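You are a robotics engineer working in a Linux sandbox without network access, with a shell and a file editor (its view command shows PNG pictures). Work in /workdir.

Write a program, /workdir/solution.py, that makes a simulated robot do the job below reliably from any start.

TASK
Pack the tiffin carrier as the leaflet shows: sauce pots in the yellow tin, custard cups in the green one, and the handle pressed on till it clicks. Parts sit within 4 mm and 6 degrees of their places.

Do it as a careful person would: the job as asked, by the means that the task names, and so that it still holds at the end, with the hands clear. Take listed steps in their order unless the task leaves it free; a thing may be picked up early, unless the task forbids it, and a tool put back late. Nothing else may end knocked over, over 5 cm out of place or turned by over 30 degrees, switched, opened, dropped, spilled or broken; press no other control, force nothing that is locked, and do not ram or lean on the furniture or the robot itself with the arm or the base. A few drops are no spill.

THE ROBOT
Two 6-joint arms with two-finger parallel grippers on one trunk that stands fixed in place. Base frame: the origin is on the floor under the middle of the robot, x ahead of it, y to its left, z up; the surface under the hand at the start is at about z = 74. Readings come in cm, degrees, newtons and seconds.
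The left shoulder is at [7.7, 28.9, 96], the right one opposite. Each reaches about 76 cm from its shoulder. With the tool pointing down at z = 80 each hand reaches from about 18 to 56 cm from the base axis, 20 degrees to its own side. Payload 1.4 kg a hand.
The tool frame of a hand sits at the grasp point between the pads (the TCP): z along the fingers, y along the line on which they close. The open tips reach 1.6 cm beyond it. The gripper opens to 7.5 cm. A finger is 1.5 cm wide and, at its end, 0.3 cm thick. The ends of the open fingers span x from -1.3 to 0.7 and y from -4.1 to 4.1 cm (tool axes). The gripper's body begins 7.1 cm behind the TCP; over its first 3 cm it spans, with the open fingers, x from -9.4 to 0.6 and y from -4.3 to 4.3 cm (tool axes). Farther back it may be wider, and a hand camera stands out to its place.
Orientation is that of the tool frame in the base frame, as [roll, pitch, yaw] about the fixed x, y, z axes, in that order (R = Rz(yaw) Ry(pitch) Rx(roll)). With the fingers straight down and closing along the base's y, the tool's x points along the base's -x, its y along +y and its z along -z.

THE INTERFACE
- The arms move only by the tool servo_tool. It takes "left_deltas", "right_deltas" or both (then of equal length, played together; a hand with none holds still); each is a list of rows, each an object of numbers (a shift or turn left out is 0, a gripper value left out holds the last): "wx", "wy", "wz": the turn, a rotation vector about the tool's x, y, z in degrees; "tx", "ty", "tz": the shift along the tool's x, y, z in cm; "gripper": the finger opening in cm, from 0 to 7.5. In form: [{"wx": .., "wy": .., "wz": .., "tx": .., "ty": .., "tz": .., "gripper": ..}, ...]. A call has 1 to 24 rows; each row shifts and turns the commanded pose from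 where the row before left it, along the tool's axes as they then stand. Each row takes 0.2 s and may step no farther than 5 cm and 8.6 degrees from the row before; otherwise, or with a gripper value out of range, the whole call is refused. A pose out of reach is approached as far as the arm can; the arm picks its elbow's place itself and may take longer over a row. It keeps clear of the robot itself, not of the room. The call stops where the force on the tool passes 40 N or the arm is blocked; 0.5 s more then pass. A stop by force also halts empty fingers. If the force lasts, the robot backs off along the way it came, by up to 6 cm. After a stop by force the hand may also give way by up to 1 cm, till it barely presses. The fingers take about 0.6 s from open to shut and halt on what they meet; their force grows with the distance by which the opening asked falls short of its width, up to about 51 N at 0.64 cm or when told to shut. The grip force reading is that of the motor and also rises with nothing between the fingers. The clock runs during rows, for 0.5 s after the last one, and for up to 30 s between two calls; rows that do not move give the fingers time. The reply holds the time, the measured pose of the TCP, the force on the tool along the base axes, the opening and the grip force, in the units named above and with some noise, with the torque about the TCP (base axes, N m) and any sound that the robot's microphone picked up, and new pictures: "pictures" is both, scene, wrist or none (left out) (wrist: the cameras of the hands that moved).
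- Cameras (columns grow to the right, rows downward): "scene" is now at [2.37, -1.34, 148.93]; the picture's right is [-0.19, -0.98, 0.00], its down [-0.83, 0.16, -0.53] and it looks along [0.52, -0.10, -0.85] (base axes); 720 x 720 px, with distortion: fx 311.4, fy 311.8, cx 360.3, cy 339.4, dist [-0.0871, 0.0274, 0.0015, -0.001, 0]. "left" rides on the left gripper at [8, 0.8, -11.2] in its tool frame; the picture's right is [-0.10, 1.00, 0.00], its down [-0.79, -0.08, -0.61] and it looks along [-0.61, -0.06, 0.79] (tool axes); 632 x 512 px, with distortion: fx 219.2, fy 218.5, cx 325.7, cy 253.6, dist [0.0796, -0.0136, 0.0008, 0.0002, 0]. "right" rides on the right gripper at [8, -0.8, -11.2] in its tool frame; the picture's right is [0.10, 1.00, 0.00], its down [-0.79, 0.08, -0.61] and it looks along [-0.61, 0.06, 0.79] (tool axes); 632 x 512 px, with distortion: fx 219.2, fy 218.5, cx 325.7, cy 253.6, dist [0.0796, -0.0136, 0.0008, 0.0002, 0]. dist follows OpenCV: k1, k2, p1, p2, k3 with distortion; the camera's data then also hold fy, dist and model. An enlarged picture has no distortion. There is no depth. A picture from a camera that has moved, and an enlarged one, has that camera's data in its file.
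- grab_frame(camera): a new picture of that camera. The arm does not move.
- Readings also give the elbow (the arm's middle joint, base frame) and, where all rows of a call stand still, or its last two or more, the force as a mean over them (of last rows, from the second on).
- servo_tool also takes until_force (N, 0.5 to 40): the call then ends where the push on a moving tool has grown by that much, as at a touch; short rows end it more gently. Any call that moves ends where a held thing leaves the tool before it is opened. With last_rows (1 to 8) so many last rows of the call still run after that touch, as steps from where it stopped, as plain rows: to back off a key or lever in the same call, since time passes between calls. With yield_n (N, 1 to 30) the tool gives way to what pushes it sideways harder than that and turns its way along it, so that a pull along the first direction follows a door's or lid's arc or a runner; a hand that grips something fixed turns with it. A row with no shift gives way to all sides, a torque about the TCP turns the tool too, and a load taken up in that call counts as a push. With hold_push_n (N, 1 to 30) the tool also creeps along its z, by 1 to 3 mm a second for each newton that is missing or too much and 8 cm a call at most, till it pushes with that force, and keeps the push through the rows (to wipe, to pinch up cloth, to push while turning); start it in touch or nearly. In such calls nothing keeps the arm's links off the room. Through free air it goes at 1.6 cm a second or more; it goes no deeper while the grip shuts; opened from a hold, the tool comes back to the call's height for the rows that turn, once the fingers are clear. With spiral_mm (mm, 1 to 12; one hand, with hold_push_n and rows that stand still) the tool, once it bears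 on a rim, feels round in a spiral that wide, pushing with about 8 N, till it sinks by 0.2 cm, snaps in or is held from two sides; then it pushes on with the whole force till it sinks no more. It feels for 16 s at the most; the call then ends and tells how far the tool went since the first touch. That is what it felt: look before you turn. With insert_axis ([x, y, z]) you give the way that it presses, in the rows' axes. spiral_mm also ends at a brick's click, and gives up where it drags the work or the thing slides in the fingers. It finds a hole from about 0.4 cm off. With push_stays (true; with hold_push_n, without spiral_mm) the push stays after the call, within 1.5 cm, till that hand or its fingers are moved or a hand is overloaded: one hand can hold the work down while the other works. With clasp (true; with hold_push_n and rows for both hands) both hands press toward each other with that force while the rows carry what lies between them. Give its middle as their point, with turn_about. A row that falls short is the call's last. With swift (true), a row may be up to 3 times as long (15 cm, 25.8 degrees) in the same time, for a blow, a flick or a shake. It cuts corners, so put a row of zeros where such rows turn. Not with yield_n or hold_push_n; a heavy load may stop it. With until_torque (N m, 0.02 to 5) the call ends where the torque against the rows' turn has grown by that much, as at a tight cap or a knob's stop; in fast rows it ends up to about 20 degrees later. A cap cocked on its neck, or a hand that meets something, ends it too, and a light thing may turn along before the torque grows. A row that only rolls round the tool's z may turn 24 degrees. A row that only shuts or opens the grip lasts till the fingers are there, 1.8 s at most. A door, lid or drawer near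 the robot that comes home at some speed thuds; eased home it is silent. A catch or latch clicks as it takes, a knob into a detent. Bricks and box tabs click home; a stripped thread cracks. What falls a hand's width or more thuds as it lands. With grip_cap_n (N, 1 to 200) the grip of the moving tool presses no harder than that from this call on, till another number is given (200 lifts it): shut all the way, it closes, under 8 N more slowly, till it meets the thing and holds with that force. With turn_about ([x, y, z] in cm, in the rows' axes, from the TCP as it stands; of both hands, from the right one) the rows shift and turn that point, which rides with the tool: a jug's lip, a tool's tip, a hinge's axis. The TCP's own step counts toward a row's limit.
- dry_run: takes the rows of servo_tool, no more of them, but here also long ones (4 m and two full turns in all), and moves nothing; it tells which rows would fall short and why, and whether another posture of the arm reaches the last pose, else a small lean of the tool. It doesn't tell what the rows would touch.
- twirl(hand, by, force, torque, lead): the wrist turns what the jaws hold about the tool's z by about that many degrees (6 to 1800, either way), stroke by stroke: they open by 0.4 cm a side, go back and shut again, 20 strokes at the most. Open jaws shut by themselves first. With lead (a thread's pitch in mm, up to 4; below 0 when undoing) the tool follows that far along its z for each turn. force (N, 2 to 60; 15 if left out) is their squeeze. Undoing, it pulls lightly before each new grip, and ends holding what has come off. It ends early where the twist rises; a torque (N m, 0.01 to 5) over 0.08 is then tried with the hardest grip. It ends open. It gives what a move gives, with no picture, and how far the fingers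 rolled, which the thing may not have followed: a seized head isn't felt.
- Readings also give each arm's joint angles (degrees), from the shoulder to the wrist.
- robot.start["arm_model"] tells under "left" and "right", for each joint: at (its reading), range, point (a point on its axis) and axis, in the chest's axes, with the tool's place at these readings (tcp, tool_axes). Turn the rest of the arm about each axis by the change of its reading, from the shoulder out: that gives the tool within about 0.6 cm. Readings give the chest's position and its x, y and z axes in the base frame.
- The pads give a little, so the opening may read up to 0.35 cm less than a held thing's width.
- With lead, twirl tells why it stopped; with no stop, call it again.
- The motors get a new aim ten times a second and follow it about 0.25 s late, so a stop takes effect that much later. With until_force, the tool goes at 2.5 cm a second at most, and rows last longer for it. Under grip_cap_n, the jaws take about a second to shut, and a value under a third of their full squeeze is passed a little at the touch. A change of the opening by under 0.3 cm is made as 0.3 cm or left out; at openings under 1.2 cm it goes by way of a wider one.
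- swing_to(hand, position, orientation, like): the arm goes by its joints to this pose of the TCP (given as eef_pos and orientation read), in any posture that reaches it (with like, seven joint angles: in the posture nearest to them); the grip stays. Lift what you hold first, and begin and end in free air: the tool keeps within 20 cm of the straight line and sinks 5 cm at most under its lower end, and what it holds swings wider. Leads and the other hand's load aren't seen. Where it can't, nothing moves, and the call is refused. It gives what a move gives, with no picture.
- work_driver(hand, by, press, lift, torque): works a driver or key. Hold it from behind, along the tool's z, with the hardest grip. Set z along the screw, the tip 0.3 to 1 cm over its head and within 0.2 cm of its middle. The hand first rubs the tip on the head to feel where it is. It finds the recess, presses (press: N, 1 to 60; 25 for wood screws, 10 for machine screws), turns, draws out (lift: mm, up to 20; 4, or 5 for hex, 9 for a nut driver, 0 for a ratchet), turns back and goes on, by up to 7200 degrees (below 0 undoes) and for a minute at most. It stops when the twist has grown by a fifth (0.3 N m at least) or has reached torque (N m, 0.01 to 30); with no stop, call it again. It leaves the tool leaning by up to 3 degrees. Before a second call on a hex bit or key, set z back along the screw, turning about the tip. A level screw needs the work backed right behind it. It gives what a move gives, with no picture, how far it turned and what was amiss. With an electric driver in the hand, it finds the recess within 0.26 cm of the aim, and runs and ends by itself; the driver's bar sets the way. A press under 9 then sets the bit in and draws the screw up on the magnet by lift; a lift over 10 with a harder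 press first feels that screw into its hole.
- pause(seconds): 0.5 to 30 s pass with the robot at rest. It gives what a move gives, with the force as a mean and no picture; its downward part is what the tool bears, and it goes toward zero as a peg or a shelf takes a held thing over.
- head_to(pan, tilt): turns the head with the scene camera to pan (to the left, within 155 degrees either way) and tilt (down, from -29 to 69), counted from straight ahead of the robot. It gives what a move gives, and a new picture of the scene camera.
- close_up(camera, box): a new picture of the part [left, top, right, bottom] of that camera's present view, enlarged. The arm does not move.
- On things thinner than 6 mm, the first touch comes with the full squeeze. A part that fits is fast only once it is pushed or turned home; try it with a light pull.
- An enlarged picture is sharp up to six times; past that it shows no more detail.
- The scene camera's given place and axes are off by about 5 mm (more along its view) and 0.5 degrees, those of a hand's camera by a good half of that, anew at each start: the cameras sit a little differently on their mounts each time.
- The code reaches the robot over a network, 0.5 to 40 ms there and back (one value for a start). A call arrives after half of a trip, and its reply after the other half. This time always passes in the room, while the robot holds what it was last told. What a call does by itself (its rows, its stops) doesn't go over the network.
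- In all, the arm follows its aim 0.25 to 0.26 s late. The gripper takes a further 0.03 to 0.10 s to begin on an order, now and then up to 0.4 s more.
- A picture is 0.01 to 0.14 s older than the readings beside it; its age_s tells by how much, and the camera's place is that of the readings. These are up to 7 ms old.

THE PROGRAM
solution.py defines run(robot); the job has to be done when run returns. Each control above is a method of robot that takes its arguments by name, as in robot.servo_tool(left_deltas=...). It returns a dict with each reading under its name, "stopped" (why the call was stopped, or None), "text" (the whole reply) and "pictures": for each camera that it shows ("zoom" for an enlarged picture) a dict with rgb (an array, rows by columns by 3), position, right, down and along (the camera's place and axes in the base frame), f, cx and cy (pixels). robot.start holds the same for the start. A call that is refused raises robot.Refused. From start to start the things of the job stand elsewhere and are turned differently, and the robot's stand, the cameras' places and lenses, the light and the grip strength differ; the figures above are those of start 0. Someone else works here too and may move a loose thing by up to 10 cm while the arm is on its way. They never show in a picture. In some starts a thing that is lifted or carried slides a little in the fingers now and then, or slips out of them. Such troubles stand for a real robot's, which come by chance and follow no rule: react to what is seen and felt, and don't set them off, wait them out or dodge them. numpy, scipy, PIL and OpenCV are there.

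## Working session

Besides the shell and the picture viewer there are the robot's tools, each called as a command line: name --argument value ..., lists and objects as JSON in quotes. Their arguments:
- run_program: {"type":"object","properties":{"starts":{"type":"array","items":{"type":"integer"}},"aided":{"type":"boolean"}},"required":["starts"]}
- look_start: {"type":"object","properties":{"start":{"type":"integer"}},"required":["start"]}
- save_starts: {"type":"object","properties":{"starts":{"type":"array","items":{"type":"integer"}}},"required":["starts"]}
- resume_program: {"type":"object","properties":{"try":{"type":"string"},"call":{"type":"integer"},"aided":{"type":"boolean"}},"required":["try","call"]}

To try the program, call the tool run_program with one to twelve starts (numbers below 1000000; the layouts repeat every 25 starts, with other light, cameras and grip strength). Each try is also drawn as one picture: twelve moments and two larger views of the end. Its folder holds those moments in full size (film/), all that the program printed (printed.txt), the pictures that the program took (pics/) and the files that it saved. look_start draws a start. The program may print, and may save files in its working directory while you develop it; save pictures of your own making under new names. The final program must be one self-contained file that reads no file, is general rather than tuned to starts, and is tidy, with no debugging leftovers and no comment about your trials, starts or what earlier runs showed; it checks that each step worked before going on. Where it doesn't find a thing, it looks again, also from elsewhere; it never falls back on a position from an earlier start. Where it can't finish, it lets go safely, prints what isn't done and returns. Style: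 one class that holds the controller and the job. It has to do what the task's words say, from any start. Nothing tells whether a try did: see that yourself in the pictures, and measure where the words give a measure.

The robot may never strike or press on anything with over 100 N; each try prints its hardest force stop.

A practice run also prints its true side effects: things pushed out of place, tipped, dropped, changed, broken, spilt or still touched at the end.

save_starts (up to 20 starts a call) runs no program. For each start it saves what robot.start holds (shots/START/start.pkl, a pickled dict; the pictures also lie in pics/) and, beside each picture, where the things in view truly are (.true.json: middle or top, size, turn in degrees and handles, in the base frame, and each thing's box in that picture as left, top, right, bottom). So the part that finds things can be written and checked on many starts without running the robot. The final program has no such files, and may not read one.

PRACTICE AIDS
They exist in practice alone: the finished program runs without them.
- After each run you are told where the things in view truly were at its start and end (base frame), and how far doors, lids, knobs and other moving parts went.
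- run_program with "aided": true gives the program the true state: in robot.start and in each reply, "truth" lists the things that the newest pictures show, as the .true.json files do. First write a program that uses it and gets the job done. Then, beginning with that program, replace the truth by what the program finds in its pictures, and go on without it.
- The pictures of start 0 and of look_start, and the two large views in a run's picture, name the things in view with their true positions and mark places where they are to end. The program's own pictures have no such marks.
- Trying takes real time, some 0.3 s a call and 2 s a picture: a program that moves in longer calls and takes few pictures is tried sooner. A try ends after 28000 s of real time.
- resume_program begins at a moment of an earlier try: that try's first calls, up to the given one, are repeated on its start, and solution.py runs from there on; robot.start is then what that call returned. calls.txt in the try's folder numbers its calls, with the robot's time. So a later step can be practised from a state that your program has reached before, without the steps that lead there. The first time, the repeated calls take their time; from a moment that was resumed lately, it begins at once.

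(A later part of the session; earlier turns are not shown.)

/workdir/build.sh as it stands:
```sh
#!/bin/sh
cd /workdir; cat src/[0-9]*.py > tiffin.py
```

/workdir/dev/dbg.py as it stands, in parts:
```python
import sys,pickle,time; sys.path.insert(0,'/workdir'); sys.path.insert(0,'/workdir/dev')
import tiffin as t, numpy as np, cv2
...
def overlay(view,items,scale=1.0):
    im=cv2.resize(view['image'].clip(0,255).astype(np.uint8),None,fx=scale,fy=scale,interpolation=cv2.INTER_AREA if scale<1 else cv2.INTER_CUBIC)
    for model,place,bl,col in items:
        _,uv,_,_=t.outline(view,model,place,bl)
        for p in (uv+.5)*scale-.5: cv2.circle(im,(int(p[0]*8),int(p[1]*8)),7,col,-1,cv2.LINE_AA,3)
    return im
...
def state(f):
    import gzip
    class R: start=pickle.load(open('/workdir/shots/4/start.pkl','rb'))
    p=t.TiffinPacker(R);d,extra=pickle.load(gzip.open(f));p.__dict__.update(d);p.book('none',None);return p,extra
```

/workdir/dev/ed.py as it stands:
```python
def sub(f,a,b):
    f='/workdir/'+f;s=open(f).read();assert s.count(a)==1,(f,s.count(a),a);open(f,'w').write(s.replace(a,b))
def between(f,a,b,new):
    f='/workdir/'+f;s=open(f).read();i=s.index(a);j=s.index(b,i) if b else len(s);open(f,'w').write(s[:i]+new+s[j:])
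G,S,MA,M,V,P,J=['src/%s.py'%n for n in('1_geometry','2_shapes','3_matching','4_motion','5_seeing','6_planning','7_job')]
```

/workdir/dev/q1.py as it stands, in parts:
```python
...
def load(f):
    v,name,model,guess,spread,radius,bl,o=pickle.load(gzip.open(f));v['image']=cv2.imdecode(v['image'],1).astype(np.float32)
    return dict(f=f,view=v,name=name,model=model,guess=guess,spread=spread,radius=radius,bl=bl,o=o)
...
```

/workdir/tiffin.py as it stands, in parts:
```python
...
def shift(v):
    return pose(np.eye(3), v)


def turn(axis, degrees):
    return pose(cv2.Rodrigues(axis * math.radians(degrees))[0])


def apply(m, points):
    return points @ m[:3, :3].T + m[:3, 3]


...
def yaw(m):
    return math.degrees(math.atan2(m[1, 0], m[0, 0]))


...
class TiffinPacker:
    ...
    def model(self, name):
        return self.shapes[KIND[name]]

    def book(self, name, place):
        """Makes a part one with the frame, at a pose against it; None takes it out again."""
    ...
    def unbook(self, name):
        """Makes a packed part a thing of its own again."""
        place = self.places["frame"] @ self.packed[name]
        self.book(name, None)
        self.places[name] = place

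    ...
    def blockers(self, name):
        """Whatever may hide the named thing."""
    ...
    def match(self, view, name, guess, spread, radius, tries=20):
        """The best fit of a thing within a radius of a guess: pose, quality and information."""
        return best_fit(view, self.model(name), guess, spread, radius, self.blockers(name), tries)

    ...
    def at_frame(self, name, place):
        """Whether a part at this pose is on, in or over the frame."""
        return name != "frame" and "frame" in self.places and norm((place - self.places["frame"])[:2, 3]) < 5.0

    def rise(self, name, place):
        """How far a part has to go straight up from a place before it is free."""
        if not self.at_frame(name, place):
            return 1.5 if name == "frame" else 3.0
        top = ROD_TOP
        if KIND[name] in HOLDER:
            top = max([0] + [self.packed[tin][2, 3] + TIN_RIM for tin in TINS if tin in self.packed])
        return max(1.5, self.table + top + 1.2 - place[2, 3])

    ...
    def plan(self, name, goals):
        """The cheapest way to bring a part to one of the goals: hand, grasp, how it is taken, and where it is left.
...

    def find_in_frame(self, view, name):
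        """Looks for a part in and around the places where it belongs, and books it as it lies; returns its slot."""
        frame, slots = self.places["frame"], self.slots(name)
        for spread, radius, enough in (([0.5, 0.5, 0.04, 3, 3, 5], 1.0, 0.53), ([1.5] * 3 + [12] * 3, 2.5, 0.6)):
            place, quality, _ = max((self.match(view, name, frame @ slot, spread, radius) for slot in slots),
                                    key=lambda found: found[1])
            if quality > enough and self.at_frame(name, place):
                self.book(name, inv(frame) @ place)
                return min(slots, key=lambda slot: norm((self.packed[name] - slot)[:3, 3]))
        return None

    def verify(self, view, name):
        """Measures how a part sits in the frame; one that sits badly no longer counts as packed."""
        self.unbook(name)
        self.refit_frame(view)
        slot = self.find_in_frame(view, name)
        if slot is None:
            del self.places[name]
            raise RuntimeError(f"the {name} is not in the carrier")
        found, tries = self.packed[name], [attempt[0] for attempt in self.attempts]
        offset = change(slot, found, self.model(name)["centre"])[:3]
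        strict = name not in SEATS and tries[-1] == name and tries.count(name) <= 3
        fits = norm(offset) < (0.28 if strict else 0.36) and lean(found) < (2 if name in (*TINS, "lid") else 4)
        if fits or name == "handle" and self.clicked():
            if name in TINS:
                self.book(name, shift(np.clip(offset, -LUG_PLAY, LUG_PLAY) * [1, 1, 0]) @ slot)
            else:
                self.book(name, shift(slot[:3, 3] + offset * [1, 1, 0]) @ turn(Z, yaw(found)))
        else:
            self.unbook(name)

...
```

View /tmp/m.png

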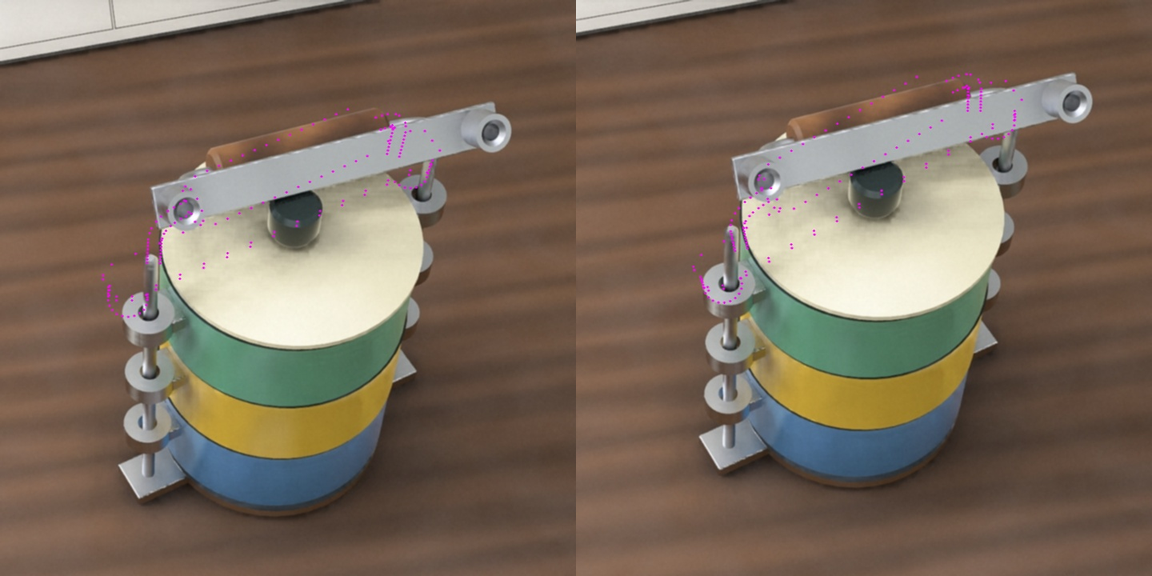

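```bash
cd /workdir; cat > /tmp/e.py <<'E'
import sys; sys.path.insert(0,'/workdir/dev')
from ed import *
between(J,'    def find_in_frame','    def verify','''    def find_in_frame(self, view, name):
        """Looks for a part in and around the places where it belongs, and books it as it lies; returns its slot."""
        frame, slots = self.places["frame"], self.slots(name)
        searches = [(slots, [0.5, 0.5, 0.04, 3, 3, 5], 1.0, 0.53), (slots, [1.5] * 3 + [12] * 3, 2.5, 0.6)]
        if name == "handle":
            toppled = [slots[0] @ shift(Z) @ turn(Z, angle) @ turn(X, roll) @ shift(-2.9 * Z)
                       for angle in (-30, 0, 30) for roll in (-110, 110)]
            searches.append((toppled, [2, 2, 0.7, 15, 15, 15], 4.0, 0.6))
        for guesses, spread, radius, enough in searches:
            place, quality, _ = max((self.match(view, name, frame @ guess, spread, radius) for guess in guesses),
                                    key=lambda found: found[1])
            if quality > enough and self.at_frame(name, place):
                self.book(name, inv(frame) @ place)
                return min(slots, key=lambda slot: norm((self.packed[name] - slot)[:3, 3]))
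        return None

''')
sub(P,'''norm((place - self.places["frame"])[:2, 3]) < 5.0''','''norm(
            apply(place, self.model(name)["centre"])[:2] - self.places["frame"][:2, 3]) < 5.0''')
sub(P,'''        return max(1.5, self.table + top + 1.2 - place[2, 3])''','''        return max(1.5, self.table + top + 1.2 - (apply(place, self.model(name)["cloud"])[:, 2].min()))''')
E
python3 /tmp/e.py; ./build.sh; cat > dev/g4.py <<'E'
from dbg import *
import gzip
p,_=state('/workdir/runs/029_start56/s571_trouble.pkz')
v=pickle.load(gzip.open('/workdir/runs/029_start56/m246.pkz'))[0];v['image']=cv2.imdecode(v['image'],1).astype(np.float32)
t0=time.time();print(p.find_in_frame(v,'handle') is not None,time.time()-t0)
p.unbook('handle');H=p.places['handle'];print(H.round(2),p.quality(v,'handle',H))
cv2.imwrite('/tmp/m.png',overlay(v,[(p.model('handle'),H,p.blockers('handle'),(255,0,255))])[...,::-1])
p.daring=0;p.attempts=[]
o=p.plan('handle',[p.places['frame']@s for s in p.slots('handle')]);print(o[0],o[1]['tool'].round(1),o[2]['cost'],o[3][0][:3,3])
E
python3 dev/g4.py
```

```text
False 5.485517740249634Traceback (most recent call last):
  File "/workdir/dev/g4.py", line 6, in <module>
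    p.unbook('handle');H=p.places['handle'];print(H.round(2),p.quality(v,'handle',H))
    ~~~~~~~~^^^^^^^^^^
  File "/workdir/tiffin.py", line 769, in unbook
    place = self.places["frame"] @ self.packed[name]
                                   ~~~~~~~~~~~^^^^^^
KeyError: 'handle'
```

```bash
cd /workdir; cat > dev/g5.py <<'E'
from dbg import *
from tiffin import *
import gzip
p,_=state('/workdir/runs/029_start56/s571_trouble.pkz')
v=pickle.load(gzip.open('/workdir/runs/029_start56/m246.pkz'))[0];v['image']=cv2.imdecode(v['image'],1).astype(np.float32)
F=p.places['frame'];ims=[]
for angle in (-30,0,30):
  for roll in (-130,-90,90,130):
    g=F@shift(Z*17.4)@turn(Z,angle)@turn(X,roll)@shift(-2.9*Z)
    o=p.match(v,'handle',g,[2,2,.7,15,15,15],4.0,40);R=inv(F)@o[0];print(angle,roll,'%.2f'%o[1],apply(R,2.9*Z),R[:3,2],yaw(R))
    ims.append((o[1],len(ims),overlay(v,[(p.model('handle'),o[0],p.blockers('handle'),(255,0,255))])))
cv2.imwrite('/tmp/m.png',max(ims)[2][...,::-1])
E
python3 dev/g5.py
```

```text
-30 -130 0.30 [ 0.83  1.07 17.27] [ 0.14  0.79 -0.6 ] -16.425851906163597
-30 -90 0.30 [-0.06 -0.   17.71] [0.38 0.92 0.13] -21.96331341522208
-30 90 0.29 [-0.34 -0.7  17.46] [-0.34 -0.93 -0.15] -18.251366291194927
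-30 130 0.79 [-1.8  -1.45 17.45] [-0.09 -0.8  -0.6 ] -8.259768280780992
0 -130 0.27 [ 2.42  2.75 17.  ] [ 0.48  0.71 -0.51] -11.831232762476372
0 -90 0.31 [-2.09 -0.04 17.4 ] [0.17 0.95 0.26] -9.96779336703757
0 90 0.29 [ 1.08 -0.62 17.37] [-0.   -1.    0.06] -1.0686609701953484
0 130 0.54 [-1.91 -1.27 17.68] [ 0.07 -0.81 -0.58] -2.372530530889746
30 -130 0.20 [ 1.61 -0.62 17.29] [-0.58  0.51 -0.64] 35.628206844725604
30 -90 0.23 [ 0.96  2.09 17.29] [-0.5   0.87 -0.02] 30.010621589092768
30 90 0.26 [ 4.28  3.05 17.05] [ 0.35 -0.91 -0.21] 22.581711199739367
30 130 0.29 [ 3.35  0.78 17.27] [ 0.25 -0.66 -0.7 ] 24.390724612373315
```

```bash
cd /workdir; python3 - <<'E'
import sys; sys.path.insert(0,'/workdir/dev')
from ed import *
sub(J,'''for angle in (-30, 0, 30) for roll in (-110, 110)]
            searches.append((toppled, [2, 2, 0.7, 15, 15, 15], 4.0, 0.6))''','''for angle in range(-30, 31, 12) for roll in (-125, -95, 95, 125)]
            searches.append((toppled, [1.5, 1.5, 0.7, 10, 10, 8], 4.0, 0.6))''')
E
./build.sh; python3 dev/g4.py
```

```text
True 16.130913257598877
[[ -0.13   0.59   0.79  46.8 ]
 [  0.99   0.05   0.13 -19.62]
 [  0.04   0.8   -0.59  92.83]
 [  0.     0.     0.     1.  ]] 0.8142857142857143Traceback (most recent call last):
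  File "/workdir/dev/g4.py", line 9, in <module>
    o=p.plan('handle',[p.places['frame']@s for s in p.slots('handle')]);print(o[0],o[1]['tool'].round(1),o[2]['cost'],o[3][0][:3,3])
  File "/workdir/tiffin.py", line 1349, in plan
    raise RuntimeError(f"no grasp brings the {name} to its place")
RuntimeError: no grasp brings the handle to its place
```

```bash
cd /workdir; ls; wc -l src/*.py tiffin.py; cat dev/wrapper.py; cat build.sh; cat sm; awk 'length>120{print FILENAME": "FNR": "length}' tiffin.py
```

```text
__pycache__
build.sh
ctx
dev
lg
mont.py
pics
runs
shots
sm
solution.py
src
src_bak025
src_bak026
src_bak029
start0
tiffin.py
   149 src/1_geometry.py
   224 src/2_shapes.py
   214 src/3_matching.py
   296 src/4_motion.py
   325 src/5_seeing.py
   189 src/6_planning.py
   394 src/7_job.py
  1791 tiffin.py
  3582 total
import sys; sys.path.insert(0,'/workdir/dev')
from spy import *
#!/bin/sh
cd /workdir; cat src/[0-9]*.py > tiffin.py
#!/bin/sh
# sm RUNNUMBER : summary of troubles
for d in runs/$1_start*; do echo "== $d $(grep -c ' PLAN' $d/log.txt) plans $(tail -1 $d/log.txt | cut -c1-11) $(tail -2 $d/printed.txt | head -1)"; grep "NOT PACKED\|TROUBLE\|heard\|SEARCH\|Trace\|Error" $d/log.txt | cut -c1-150 | head -${2:-14}; done
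tiffin.py: 464: 121
tiffin.py: 1132: 127
tiffin.py: 1160: 122
tiffin.py: 1337: 127
tiffin.py: 1472: 121
```

```bash
cd /workdir; cat src/1_geometry.py src/2_shapes.py
```

```text
"""Packs the tiffin carrier in the leaflet's order and presses its handle on.

Lengths are in cm and angles in degrees. A pose is a 4 x 4 matrix. A part's own frame lies in the middle
of its underside, with z up and x along the line of the rods. The world is what the scene camera sees;
the hands' errors against it are estimated from the pictures as the job goes on.
"""
import contextlib
import itertools
import math

import cv2
import numpy as np
from numpy.linalg import inv, norm
from scipy.spatial import ConvexHull
from scipy.spatial.transform import Rotation

X, Y, Z = np.eye(3)

SIDE = {"left": 1, "right": -1}
UPPER_ARM, FOREARM, ELBOW_BEND, WRIST = 26.4, 25.224, 13.79, 7.4
TCP_FROM_WRIST = np.array([4.4, 0.0, 16.64])
JOINT_MIN = np.array([-100.0, -80.0, 26.0, -87.0, 15.0, -118.0])
JOINT_MAX = np.array([100.0, 110.0, 165.0, 87.0, 165.0, 118.0])
STICK_SLIP = np.array([0.05, 0.08, 0.1, 0.3, 0.08, 0.08])
STIFFNESS = np.array([120.0, 120.0, 110.0, 20.0, 20.0, 17.0])  # N cm for a degree
PLATE_FRONT, PLATE_TOP, COLUMN_RADIUS = 15.5, 85.5, 6.5
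STRETCHED = 55.0  # under this elbow angle, small moves grow rough
PARKED = np.array([-45.0, -14.0, 94.0, 82.0, 90.0, 0.0])

ROD_X, ROD_TOP, SLOT_X = 6.8, 17.7, 2.65
TIN_FLOOR, TIN_RIM, LUG_BOTTOM, LUG_PLAY = 0.72, 5.0, 3.2, 0.15
GRIP_Z, GRIP_RADIUS = 4.75, 1.0
SEATS = {"blue tin": 0.79, "yellow tin": 5.27, "green tin": 9.75, "lid": 14.12, "handle": 16.4}
PAD = np.array([-0.15, 0.0, 0.8])
SOFT_GRIP = {"pot": 15, "cup": 10}
ON_ITS_SIDE = {"pot": (82,), "cup": (61, 85)}
RIGHTING_STEP = 72
REGRASP_COST = 2.0
SIZE_ERROR = 0.005
CELL = 0.15  # of the view from above
LEFTMOST = 47.0
STEPS = ("blue tin", "yellow tin", "first pot", "second pot", "green tin", "first cup", "second cup", "lid", "handle")
HOLDER = {"pot": "yellow tin", "cup": "green tin"}
TINS = ("blue tin", "yellow tin", "green tin")
KIND = {"frame": "frame", "blue tin": "rice tin", "yellow tin": "tin", "first pot": "pot", "second pot": "pot",
        "green tin": "tin", "first cup": "cup", "second cup": "cup", "lid": "lid", "handle": "handle",
        "peg board": "board"}


# ---------------------------------------------------------------- poses and the arms' geometry

def unit(v):
    return v / norm(v, axis=-1, keepdims=True)


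def pose(rotation, position=(0, 0, 0)):
    m = np.eye(4)
    m[:3, :3], m[:3, 3] = rotation, position
    return m


def shift(v):
    return pose(np.eye(3), v)


def turn(axis, degrees):
    return pose(cv2.Rodrigues(axis * math.radians(degrees))[0])


def apply(m, points):
    return points @ m[:3, :3].T + m[:3, 3]


def change(a, b, point=np.zeros(3)):
    """Shift of a body's point and turn of the body, in world axes, from pose a to pose b."""
    spin = Rotation.from_matrix(b[:3, :3] @ a[:3, :3].T).as_rotvec(degrees=True)
    return np.r_[apply(b, point) - apply(a, point), spin]


def changed(a, step, point=np.zeros(3)):
    """The pose that lies this change away from a."""
    pivot = apply(a, point)
    return shift(pivot + step[:3]) @ turn(step[3:], 1) @ shift(-pivot) @ a


def yaw(m):
    return math.degrees(math.atan2(m[1, 0], m[0, 0]))


def lean(m):
    return math.degrees(math.acos(min(1.0, max(-1.0, m[2, 2]))))


def tipped(m):
    """The lean of a thing that is too far over to fall back on its base, else 0."""
    return lean(m) if lean(m) > 40 else 0.0


def shoulder(hand):
    return np.array([6.0, 30.0 * SIDE[hand], 96.0])


def forward(hand, q):
    """The tool's pose at the joint angles q."""
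    side = SIDE[hand]
    angles = np.radians([q[1], q[1] + q[2] - ELBOW_BEND, q[1] + q[2] + q[3]])
    links = np.array([UPPER_ARM, FOREARM, WRIST])
    wrist = [2 + links @ np.sin(angles), 0, links @ np.cos(angles)]
    return (shift(shoulder(hand)) @ turn(Z, -side * q[0]) @ shift(wrist) @ turn(Y, q[1] + q[2] + q[3])
            @ turn(X, side * (90 - q[4])) @ turn(Z, -side * q[5]) @ shift(TCP_FROM_WRIST))


def backward(hand, tool):
    """The elbow-up joint angles for a tool pose, regardless of their limits; None where it is out of reach."""
    side = SIDE[hand]
    x, y, z = apply(tool, -TCP_FROM_WRIST) - shoulder(hand)
    azimuth = math.degrees(math.atan2(y, x))
    r = turn(Z, -azimuth) @ tool
    pitch = math.atan2(r[0, 2], r[2, 2]) % (2 * math.pi)
    out, up = math.hypot(x, y) - 2 - WRIST * math.sin(pitch), z - WRIST * math.cos(pitch)
    cosine = (out ** 2 + up ** 2 - UPPER_ARM ** 2 - FOREARM ** 2) / (2 * UPPER_ARM * FOREARM)
    if abs(cosine) > 1:
        return None
    elbow = math.acos(cosine)
    upper = math.atan2(out, up) - math.atan2(FOREARM * math.sin(elbow), UPPER_ARM + FOREARM * cosine)
    upper, elbow, pitch, swing, roll = np.degrees(
        [upper, elbow, pitch, math.asin(np.clip(-r[1, 2], -1, 1)), math.atan2(r[1, 0], r[1, 1])])
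    elbow += ELBOW_BEND
    return np.array([-side * azimuth, upper, elbow, pitch - upper - elbow, 90 - side * swing, -side * roll])


def link_poses(hand, q):
    """The poses of the upper arm and of the forearm, each with its z along it."""
    upper = shift(shoulder(hand)) @ turn(Z, -SIDE[hand] * q[0]) @ shift(2 * X) @ turn(Y, q[1])
    return upper, upper @ shift(UPPER_ARM * Z) @ turn(Y, q[2] - ELBOW_BEND)


def motor_gap(hand, tool, cloud):
    """The gap between a cloud of points and the wrist's motor, which stands out on the arm's outer side."""
    wrist = apply(tool, -TCP_FROM_WRIST)
    outward = unit(np.cross(tool[:3, 2], np.cross(Z, wrist - shoulder(hand))))
    return norm(cloud - (wrist + 6 * outward), axis=1).min(initial=math.inf) - 5


def dead_band(q):
    """About how far a joint's aim has to be turned back before friction lets the joint follow."""
    return np.array([0.62, 1.6 + 0.9 * math.sin(math.radians(q[1])), 1.8, 1.3, 1.2, 1.0])


# ---------------------------------------------------------------- models of the parts and of the hand
# An edge sample is a row of: point (3), tangent (3), radius of the rod whose outline it is, contrast
# (-1: brighter inside, 1: darker inside, 0: either) and where it shows (1: near side, -1: far side, 0: both).

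def ring(radius, z, count, x=0.0, contrast=0, side=0, rounding=0.0):
    angles = (np.arange(count) + 0.5) * 2 * np.pi / count
    out = np.c_[np.cos(angles), np.sin(angles), np.zeros(count)]
    return np.c_[radius * out + [x, 0, z], np.cross(Z, out), np.tile([rounding, contrast, side], (count, 1))]


def line(a, b, count, contrast=0, radius=0.0):
    a, b = np.array(a, float), np.array(b, float)
    share = (np.arange(count)[:, None] + 0.5) / count
    return np.c_[a + share * (b - a), np.tile(np.r_[unit(b - a), radius, contrast, 0], (count, 1))]


def polyline(corners, counts, contrast=0):
    return np.vstack([line(a, b, count, contrast) for a, b, count in zip(corners, corners[1:], counts)])


def flanks(a, b, radius, count, contrast=0):
    return np.vstack([line(a, b, count, contrast, radius), line(b, a, count, contrast, radius)])


def hoops(radius, heights, x=0.0, count=None):
    return np.vstack([ring(radius, z, count or int(14 * radius) + 4, x)[:, :3] for z in heights])


def lattice(xs, ys, zs):
    return np.array(list(itertools.product(xs, ys, zs)), float)


def solid(points):
    """The planes that bound the points' convex hull."""
    return np.unique(np.round(ConvexHull(points).equations, 4), axis=0)


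def drum(radius, bottom, top, x=0.0):
    return hoops(radius, (bottom, top), x, 24 if radius > 3 else 12)


def shape(edges, pieces, cloud, symmetry=180, bowls=()):
    """Edges to match, convex pieces that hide things (bowls: those open on top) and a cloud to keep clear of."""
    cloud = np.vstack(cloud)
    centre = (cloud.min(0) + cloud.max(0)) / 2
    return {"edges": np.vstack(edges), "pieces": pieces, "solids": [solid(piece) for piece in pieces], "bowls": bowls,
            "cloud": cloud, "centre": centre, "size": norm(cloud - centre, axis=1).max(),
            "turns": range(0, 360, symmetry)}


def resting(model, spot, heading, tilt):
    """The pose of a thing that touches a level surface, with its middle over a spot and tipped towards a heading."""
    place = turn(Z, heading) @ turn(Y, tilt) @ shift(-model["centre"])
    return shift(spot - Z * apply(place, np.vstack(model["pieces"]))[:, 2].min()) @ place


def moved_edges(m, edges):
    return np.c_[apply(m, edges[:, :3]), edges[:, 3:6] @ m[:3, :3].T, edges[:, 6:]]


def assembly(parts):
    """One shape made of several, given as pairs of shape and pose."""
    pieces, bowls = [], []
    for model, place in parts:
        bowls += [len(pieces) + index for index in model["bowls"]]
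        pieces += [apply(place, piece) for piece in model["pieces"]]
    return shape([moved_edges(place, model["edges"]) for model, place in parts], pieces,
                 [apply(place, model["cloud"]) for model, place in parts], bowls=bowls)


def tin_shape(divided, covered=False):
    edges = [flanks([0, 0, 0.8], [0, 0, 4.4], 5.5, 8)]
    if covered:
        edges += [ring(5.53, 4.79, 50, contrast=1, side=1), ring(5.49, 4.97, 50, contrast=-1, side=1)]
    else:
        edges += [ring(5.23, 4.72, 70, contrast=-1, side=-1), ring(5.3, 5.02, 70, contrast=-1, side=1),
                  ring(5.53, 4.85, 50, side=1), ring(5.5, 4.98, 50, side=-1), ring(5.5, 0.52, 40, side=1)]
    pieces, cloud = [drum(5.35, 0.5, 4.87)], [hoops(5.5, (0.5, 2, 3.5, 5)), hoops(5.2, (2, 3.5, 5))]
    for s in (-1, 1):
        edges += [ring(1.1, 4.22, 24, s * ROD_X), ring(0.43, 4.22, 16, s * ROD_X, contrast=1),
                  ring(1.1, 3.24, 12, s * ROD_X, side=1)]
        pieces.append(drum(1.1, 3.24, 4.22, s * ROD_X))
        cloud.append(hoops(1.1, (3.2, 4.2), s * ROD_X))
        if divided:
            edges.append(line([0.14 * s, -4.9 * s, 3.2], [0.14 * s, 4.9 * s, 3.2], 20, contrast=-1))
            cloud.append(lattice([0.14 * s], np.linspace(-5, 5, 21), (2, 3.2)))
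    return shape(edges, pieces, cloud, bowls=[] if covered else [0])


def frame_shape():
    edges, pieces = [ring(5.4, 0.55, 70, contrast=-1)], [drum(5.38, 0, 0.55)]
    cloud = [hoops(radius, [0.5]) for radius in (1.5, 3.5, 5.4)]
    for s in (-1, 1):
        tab = np.array([[5.6, -1.07, 0.42], [7.87, -1.07, 0.42], [7.87, 1.07, 0.42], [5.6, 1.07, 0.42]]) * [s, s, 1]
        edges += [polyline(tab, (6, 6, 6), contrast=-1), ring(0.2, 17.4, 8, s * ROD_X, side=-1),
                  flanks([s * ROD_X, 0, 1], [s * ROD_X, 0, 14], 0.27, 24),
                  flanks([s * ROD_X, 0, 14], [s * ROD_X, 0, 17.2], 0.27, 12)]
        pieces += [drum(0.25, 0, 17.4, s * ROD_X), np.vstack([tab * [1, 1, 0], tab * [1, 1, 0.95]])]
        cloud += [tab * [1, 1, 0], hoops(0.3, np.linspace(0.5, ROD_TOP, 36), s * ROD_X, 4)]
    return shape(edges, pieces, cloud)


def pot_shape():
    edges = [ring(2.0, 2.9, 40, side=1), ring(2.1, 2.85, 40, side=-1), ring(1.81, 0.05, 40),
             ring(2.1, 2.1, 30), flanks([0, 0, 2.2], [0, 0, 2.75], 2.1, 4),
             flanks([0, 0, 0.2], [0, 0, 2], 1.87, 6)]
    return shape(edges, [drum(2.05, 2.2, 2.8), drum(1.75, 0, 2.2)], [hoops(2.1, (0, 1.5, 2.9)), hoops(1, [2.9])], 15)


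def cup_shape():
    belly = ring(1.3, 0.95, 30, side=1, rounding=0.66)
    edges = [ring(2.11, 2.7, 50), ring(1.95, 2.7, 40, side=1), ring(1.9, 2.32, 40, side=-1),
             ring(2.08, 2.44, 36, contrast=-1, side=1), ring(2.08, 2.05, 36, contrast=1, side=1), ring(1.46, 0, 30),
             belly, belly * [1, 1, 1, -1, -1, -1, 1, 1, 1], flanks([0, 0, 1.2], [0, 0, 2.6], 2.06, 6)]
    foot, knee, rim = (hoops(radius, [z], count=16) for radius, z in ((1.42, 0.03), (1.9, 0.9), (2.0, 2.65)))
    cloud = [hoops(2.1, (0, 1.5, 2.7)), hoops(1, [2.7])]
    return shape(edges, [np.vstack([knee, rim]), np.vstack([foot, knee])], cloud, 15, bowls=[0])


def lid_shape():
    edges = [ring(5.52, 0.88, 90, contrast=-1), ring(5.51, 0.62, 60, contrast=-1, side=1),
             ring(1.04, 3.02, 24, contrast=1, side=-1), ring(1.04, 1.37, 24, contrast=1, side=1),
             flanks([0, 0, 1.5], [0, 0, 2.9], 1.04, 6)]
    cloud = [hoops(5.5, (0, 0.9)), hoops(3.5, [1.0]), hoops(1.05, (1.5, 3.2))]
    return shape(edges, [drum(0.9, 1, 3.1), np.vstack([drum(5.4, 0.1, 0.8), drum(1, 1, 1.25)])], cloud, 15)


def handle_shape():
    length, width, under, over = 7.65, 0.85, 1.38, 1.68
    along = shift(Z * GRIP_Z) @ turn(Y, 90)
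    edges = [flanks([-3.75, 0, GRIP_Z], [3.75, 0, GRIP_Z], GRIP_RADIUS, 14)]
    pieces = [lattice((-length, length), (-width, width), (under, over)),
              apply(along, drum(GRIP_RADIUS - 0.03, -4.05, 4.05))]
    cloud = [lattice(np.linspace(-length, length, 31), (-width, width), (under, over)),
             apply(along, hoops(GRIP_RADIUS, np.linspace(-4, 4, 13), count=12))]
    for s in (-1, 1):
        edges += [line([-length, s * width, z], [length, s * width, z], 14) for z in (under, over)]
        edges += [line([s * length, -width, z], [s * length, width, z], 3) for z in (under, over)]
        end = moved_edges(along, ring(0.8, s * 4.03, 10))
        wire = np.array([[5.67, 0, 1.8], [5.67, 0, 3.66], [5.52, 0, 4.2], [5.12, 0, 4.6], [4.58, 0, GRIP_Z],
                         [4.1, 0, GRIP_Z]]) * [s, 1, 1]
        edges += [flanks(a, b, 0.26, count) for a, b, count in zip(wire, wire[1:], (8, 2, 2, 2, 2))]
        edges += [end, ring(0.79, -0.02, 20, s * ROD_X), flanks([s * ROD_X, 0, 0.15], [s * ROD_X, 0, 1.3], 0.79, 5)]
        pieces.append(drum(0.76, 0, under, s * ROD_X))
        cloud += [hoops(0.8, (0, 0.7), s * ROD_X), wire, lattice([5.67 * s], [0], (2.4, 3))]
    return shape(edges, pieces, cloud)


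def board_shape():
    top = np.array([[8.5, -2.5, 1], [8.5, 2.5, 1], [-8.5, 2.5, 1], [-8.5, -2.5, 1], [8.5, -2.5, 1]])
    edges = [polyline(top, (10, 30, 10, 30))]
    edges += [flanks([s * ROD_X, 0, 1.1], [s * ROD_X, 0, 2.2], 0.25, 4) for s in (-1, 1)]
    cloud = [lattice(np.linspace(-8.5, 8.5, 35), np.linspace(-2.5, 2.5, 11), [1]), top * [1, 1, 0]]
    cloud += [hoops(0.25, (1.6, 2.3), s * ROD_X) for s in (-1, 1)]
    return shape(edges, [lattice((-8.5, 8.5), (-2.5, 2.5), (0, 0.95))], cloud)


def finger_outline(opening):
    """The edges of both fingers as the hand's camera sees them, in the tool's frame."""
    corners = np.array([[-4.47, 0.19, -2.86], [-1.63, 0, 0.29], [-0.44, 0, 1.6], [0.53, 0.03, 1.6], [0.6, 0.27, 1.6],
                        [0.62, 0.74, -1.15], [0.62, 1.79, -3.63]]) + Y * opening / 2
    edges = [polyline(corners * [1, s, 1], (14, 7, 4, 3, 10, 14)) for s in (-1, 1)]
    return shape(edges, [], [corners, corners * [1, -1, 1]])


def hand_pieces(hand, opening):
    """Corners of the convex pieces of a hand: the fingers' sections, body, wrist, camera stalk and camera."""
    sections = [(1.6, -0.44, 0.3), (-1.15, -2.9, 0.75), (-4, -6.3, 2.0), (-5, -9, 2.3), (-7.1, -9.4, 2.3)]
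    layers = [lattice((back, 0.6), (opening / 2, opening / 2 + thick), [z]) for z, back, thick in sections]
    pieces = [np.vstack(pair) * [1, s, 1] for s in (-1, 1) for pair in zip(layers, layers[1:])]
    y = 0.8 * SIDE[hand]
    return pieces + [lattice((-9.4, 0.6), (-4.3, 4.3), (-10.5, -7.1)), hoops(4.2, (-28, -10.5), -4.4, 10),
                     lattice((-1, 7), (y - 0.7, y + 0.7), (-13, -11.3)),
                     lattice((6.4, 10), (y - 1.6, y + 1.6), (-13.3, -9.7))]


def pinch(x, y, lowest, heading, tilt):
    """A tool pose with its pads over (x, y), its tips down to lowest and its fingers leaning towards heading."""
    tool = turn(Z, heading) @ turn(Y, 180 - tilt)
    pad = apply(tool, PAD)
    tip = apply(tool, np.array([[-0.44, 0, 1.6], [0.6, 0, 1.6]]))[:, 2].min()
    return shift([x - pad[0], y - pad[1], lowest - tip]) @ tool


def grasp_of(tool, width, play, force, cost):
    """A way to hold a part: the tool's pose in the part's frame, the width held and the fingers' play on each side."""
    return {"tool": tool, "width": width, "play": play, "force": force, "cost": cost}


def handle_grasp(roll, tilt):
    tool = shift(Z * GRIP_Z) @ turn(X, roll) @ pinch(0, 0, -0.55, 0, tilt)
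    return grasp_of(tool, 2 * GRIP_RADIUS, 0.6, 200, abs(roll) / 60 + tilt / 25)


def righting_grasps(kind):
    """The ways to hold a tipped pot or cup across its axis, from all round, with the pads clear of the table."""
    return [grasp_of(shift(Z * (1.5 + 0.6 * math.cos(math.radians(angle)))) @ turn(Y, 180 - angle) @ shift(-PAD),
                     4.2, 0.7, SOFT_GRIP[kind], 0) for angle in range(-180, 180, 6)]


def grasps(kind):
    """The ways to hold a kind of part."""
    def wall(lowest, cost):
        return [grasp_of(turn(Z, -s * 8) @ pinch(0, s * 5.35, lowest, 0, tilt), 0.3, 0.9, 200, cost + abs(tilt) / 25)
                for s in (-1, 1) for tilt in (0, 10, 20, 30, 40)]

    tilts = (-8, 0, 8, 16, 25, 35, 45, 52)
    if kind == "rice tin":
        return wall(3.7, 0)
    if kind == "tin":
        return wall(2.6, 2) + [grasp_of(pinch(0, 0, 1.5, 90, tilt), 0.3, 1.0, 200, abs(tilt - 15) / 25)
                               for tilt in (0, 8, 16, 25, 35, 45)]
    if kind in ("pot", "cup"):
        lowest = 1.45 if kind == "pot" else 1.25
        return [grasp_of(pinch(0, 0, lowest, 0, tilt), 4.2, 0.7, SOFT_GRIP[kind], (tilt / 22) ** 2) for tilt in tilts]
    if kind == "lid":
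        return [grasp_of(pinch(0, 0, 1.6, 0, tilt), 2.1, 1.0, 40, abs(tilt - 10) / 25) for tilt in tilts]
    if kind == "frame":
        return [grasp_of(pinch(ROD_X, 0, 12.5, heading, tilt), 0.6, 1.2, 200, abs(tilt - 16) / 25)
                for heading in (-90, 90) for tilt in (8, 16, 25, 35)]
    return [handle_grasp(roll, tilt) for size in (0, 30, 60, 70, 80, 90, 105, 120) for roll in {-size, size}
            for tilt in (0, 15, 30, 45)]
```

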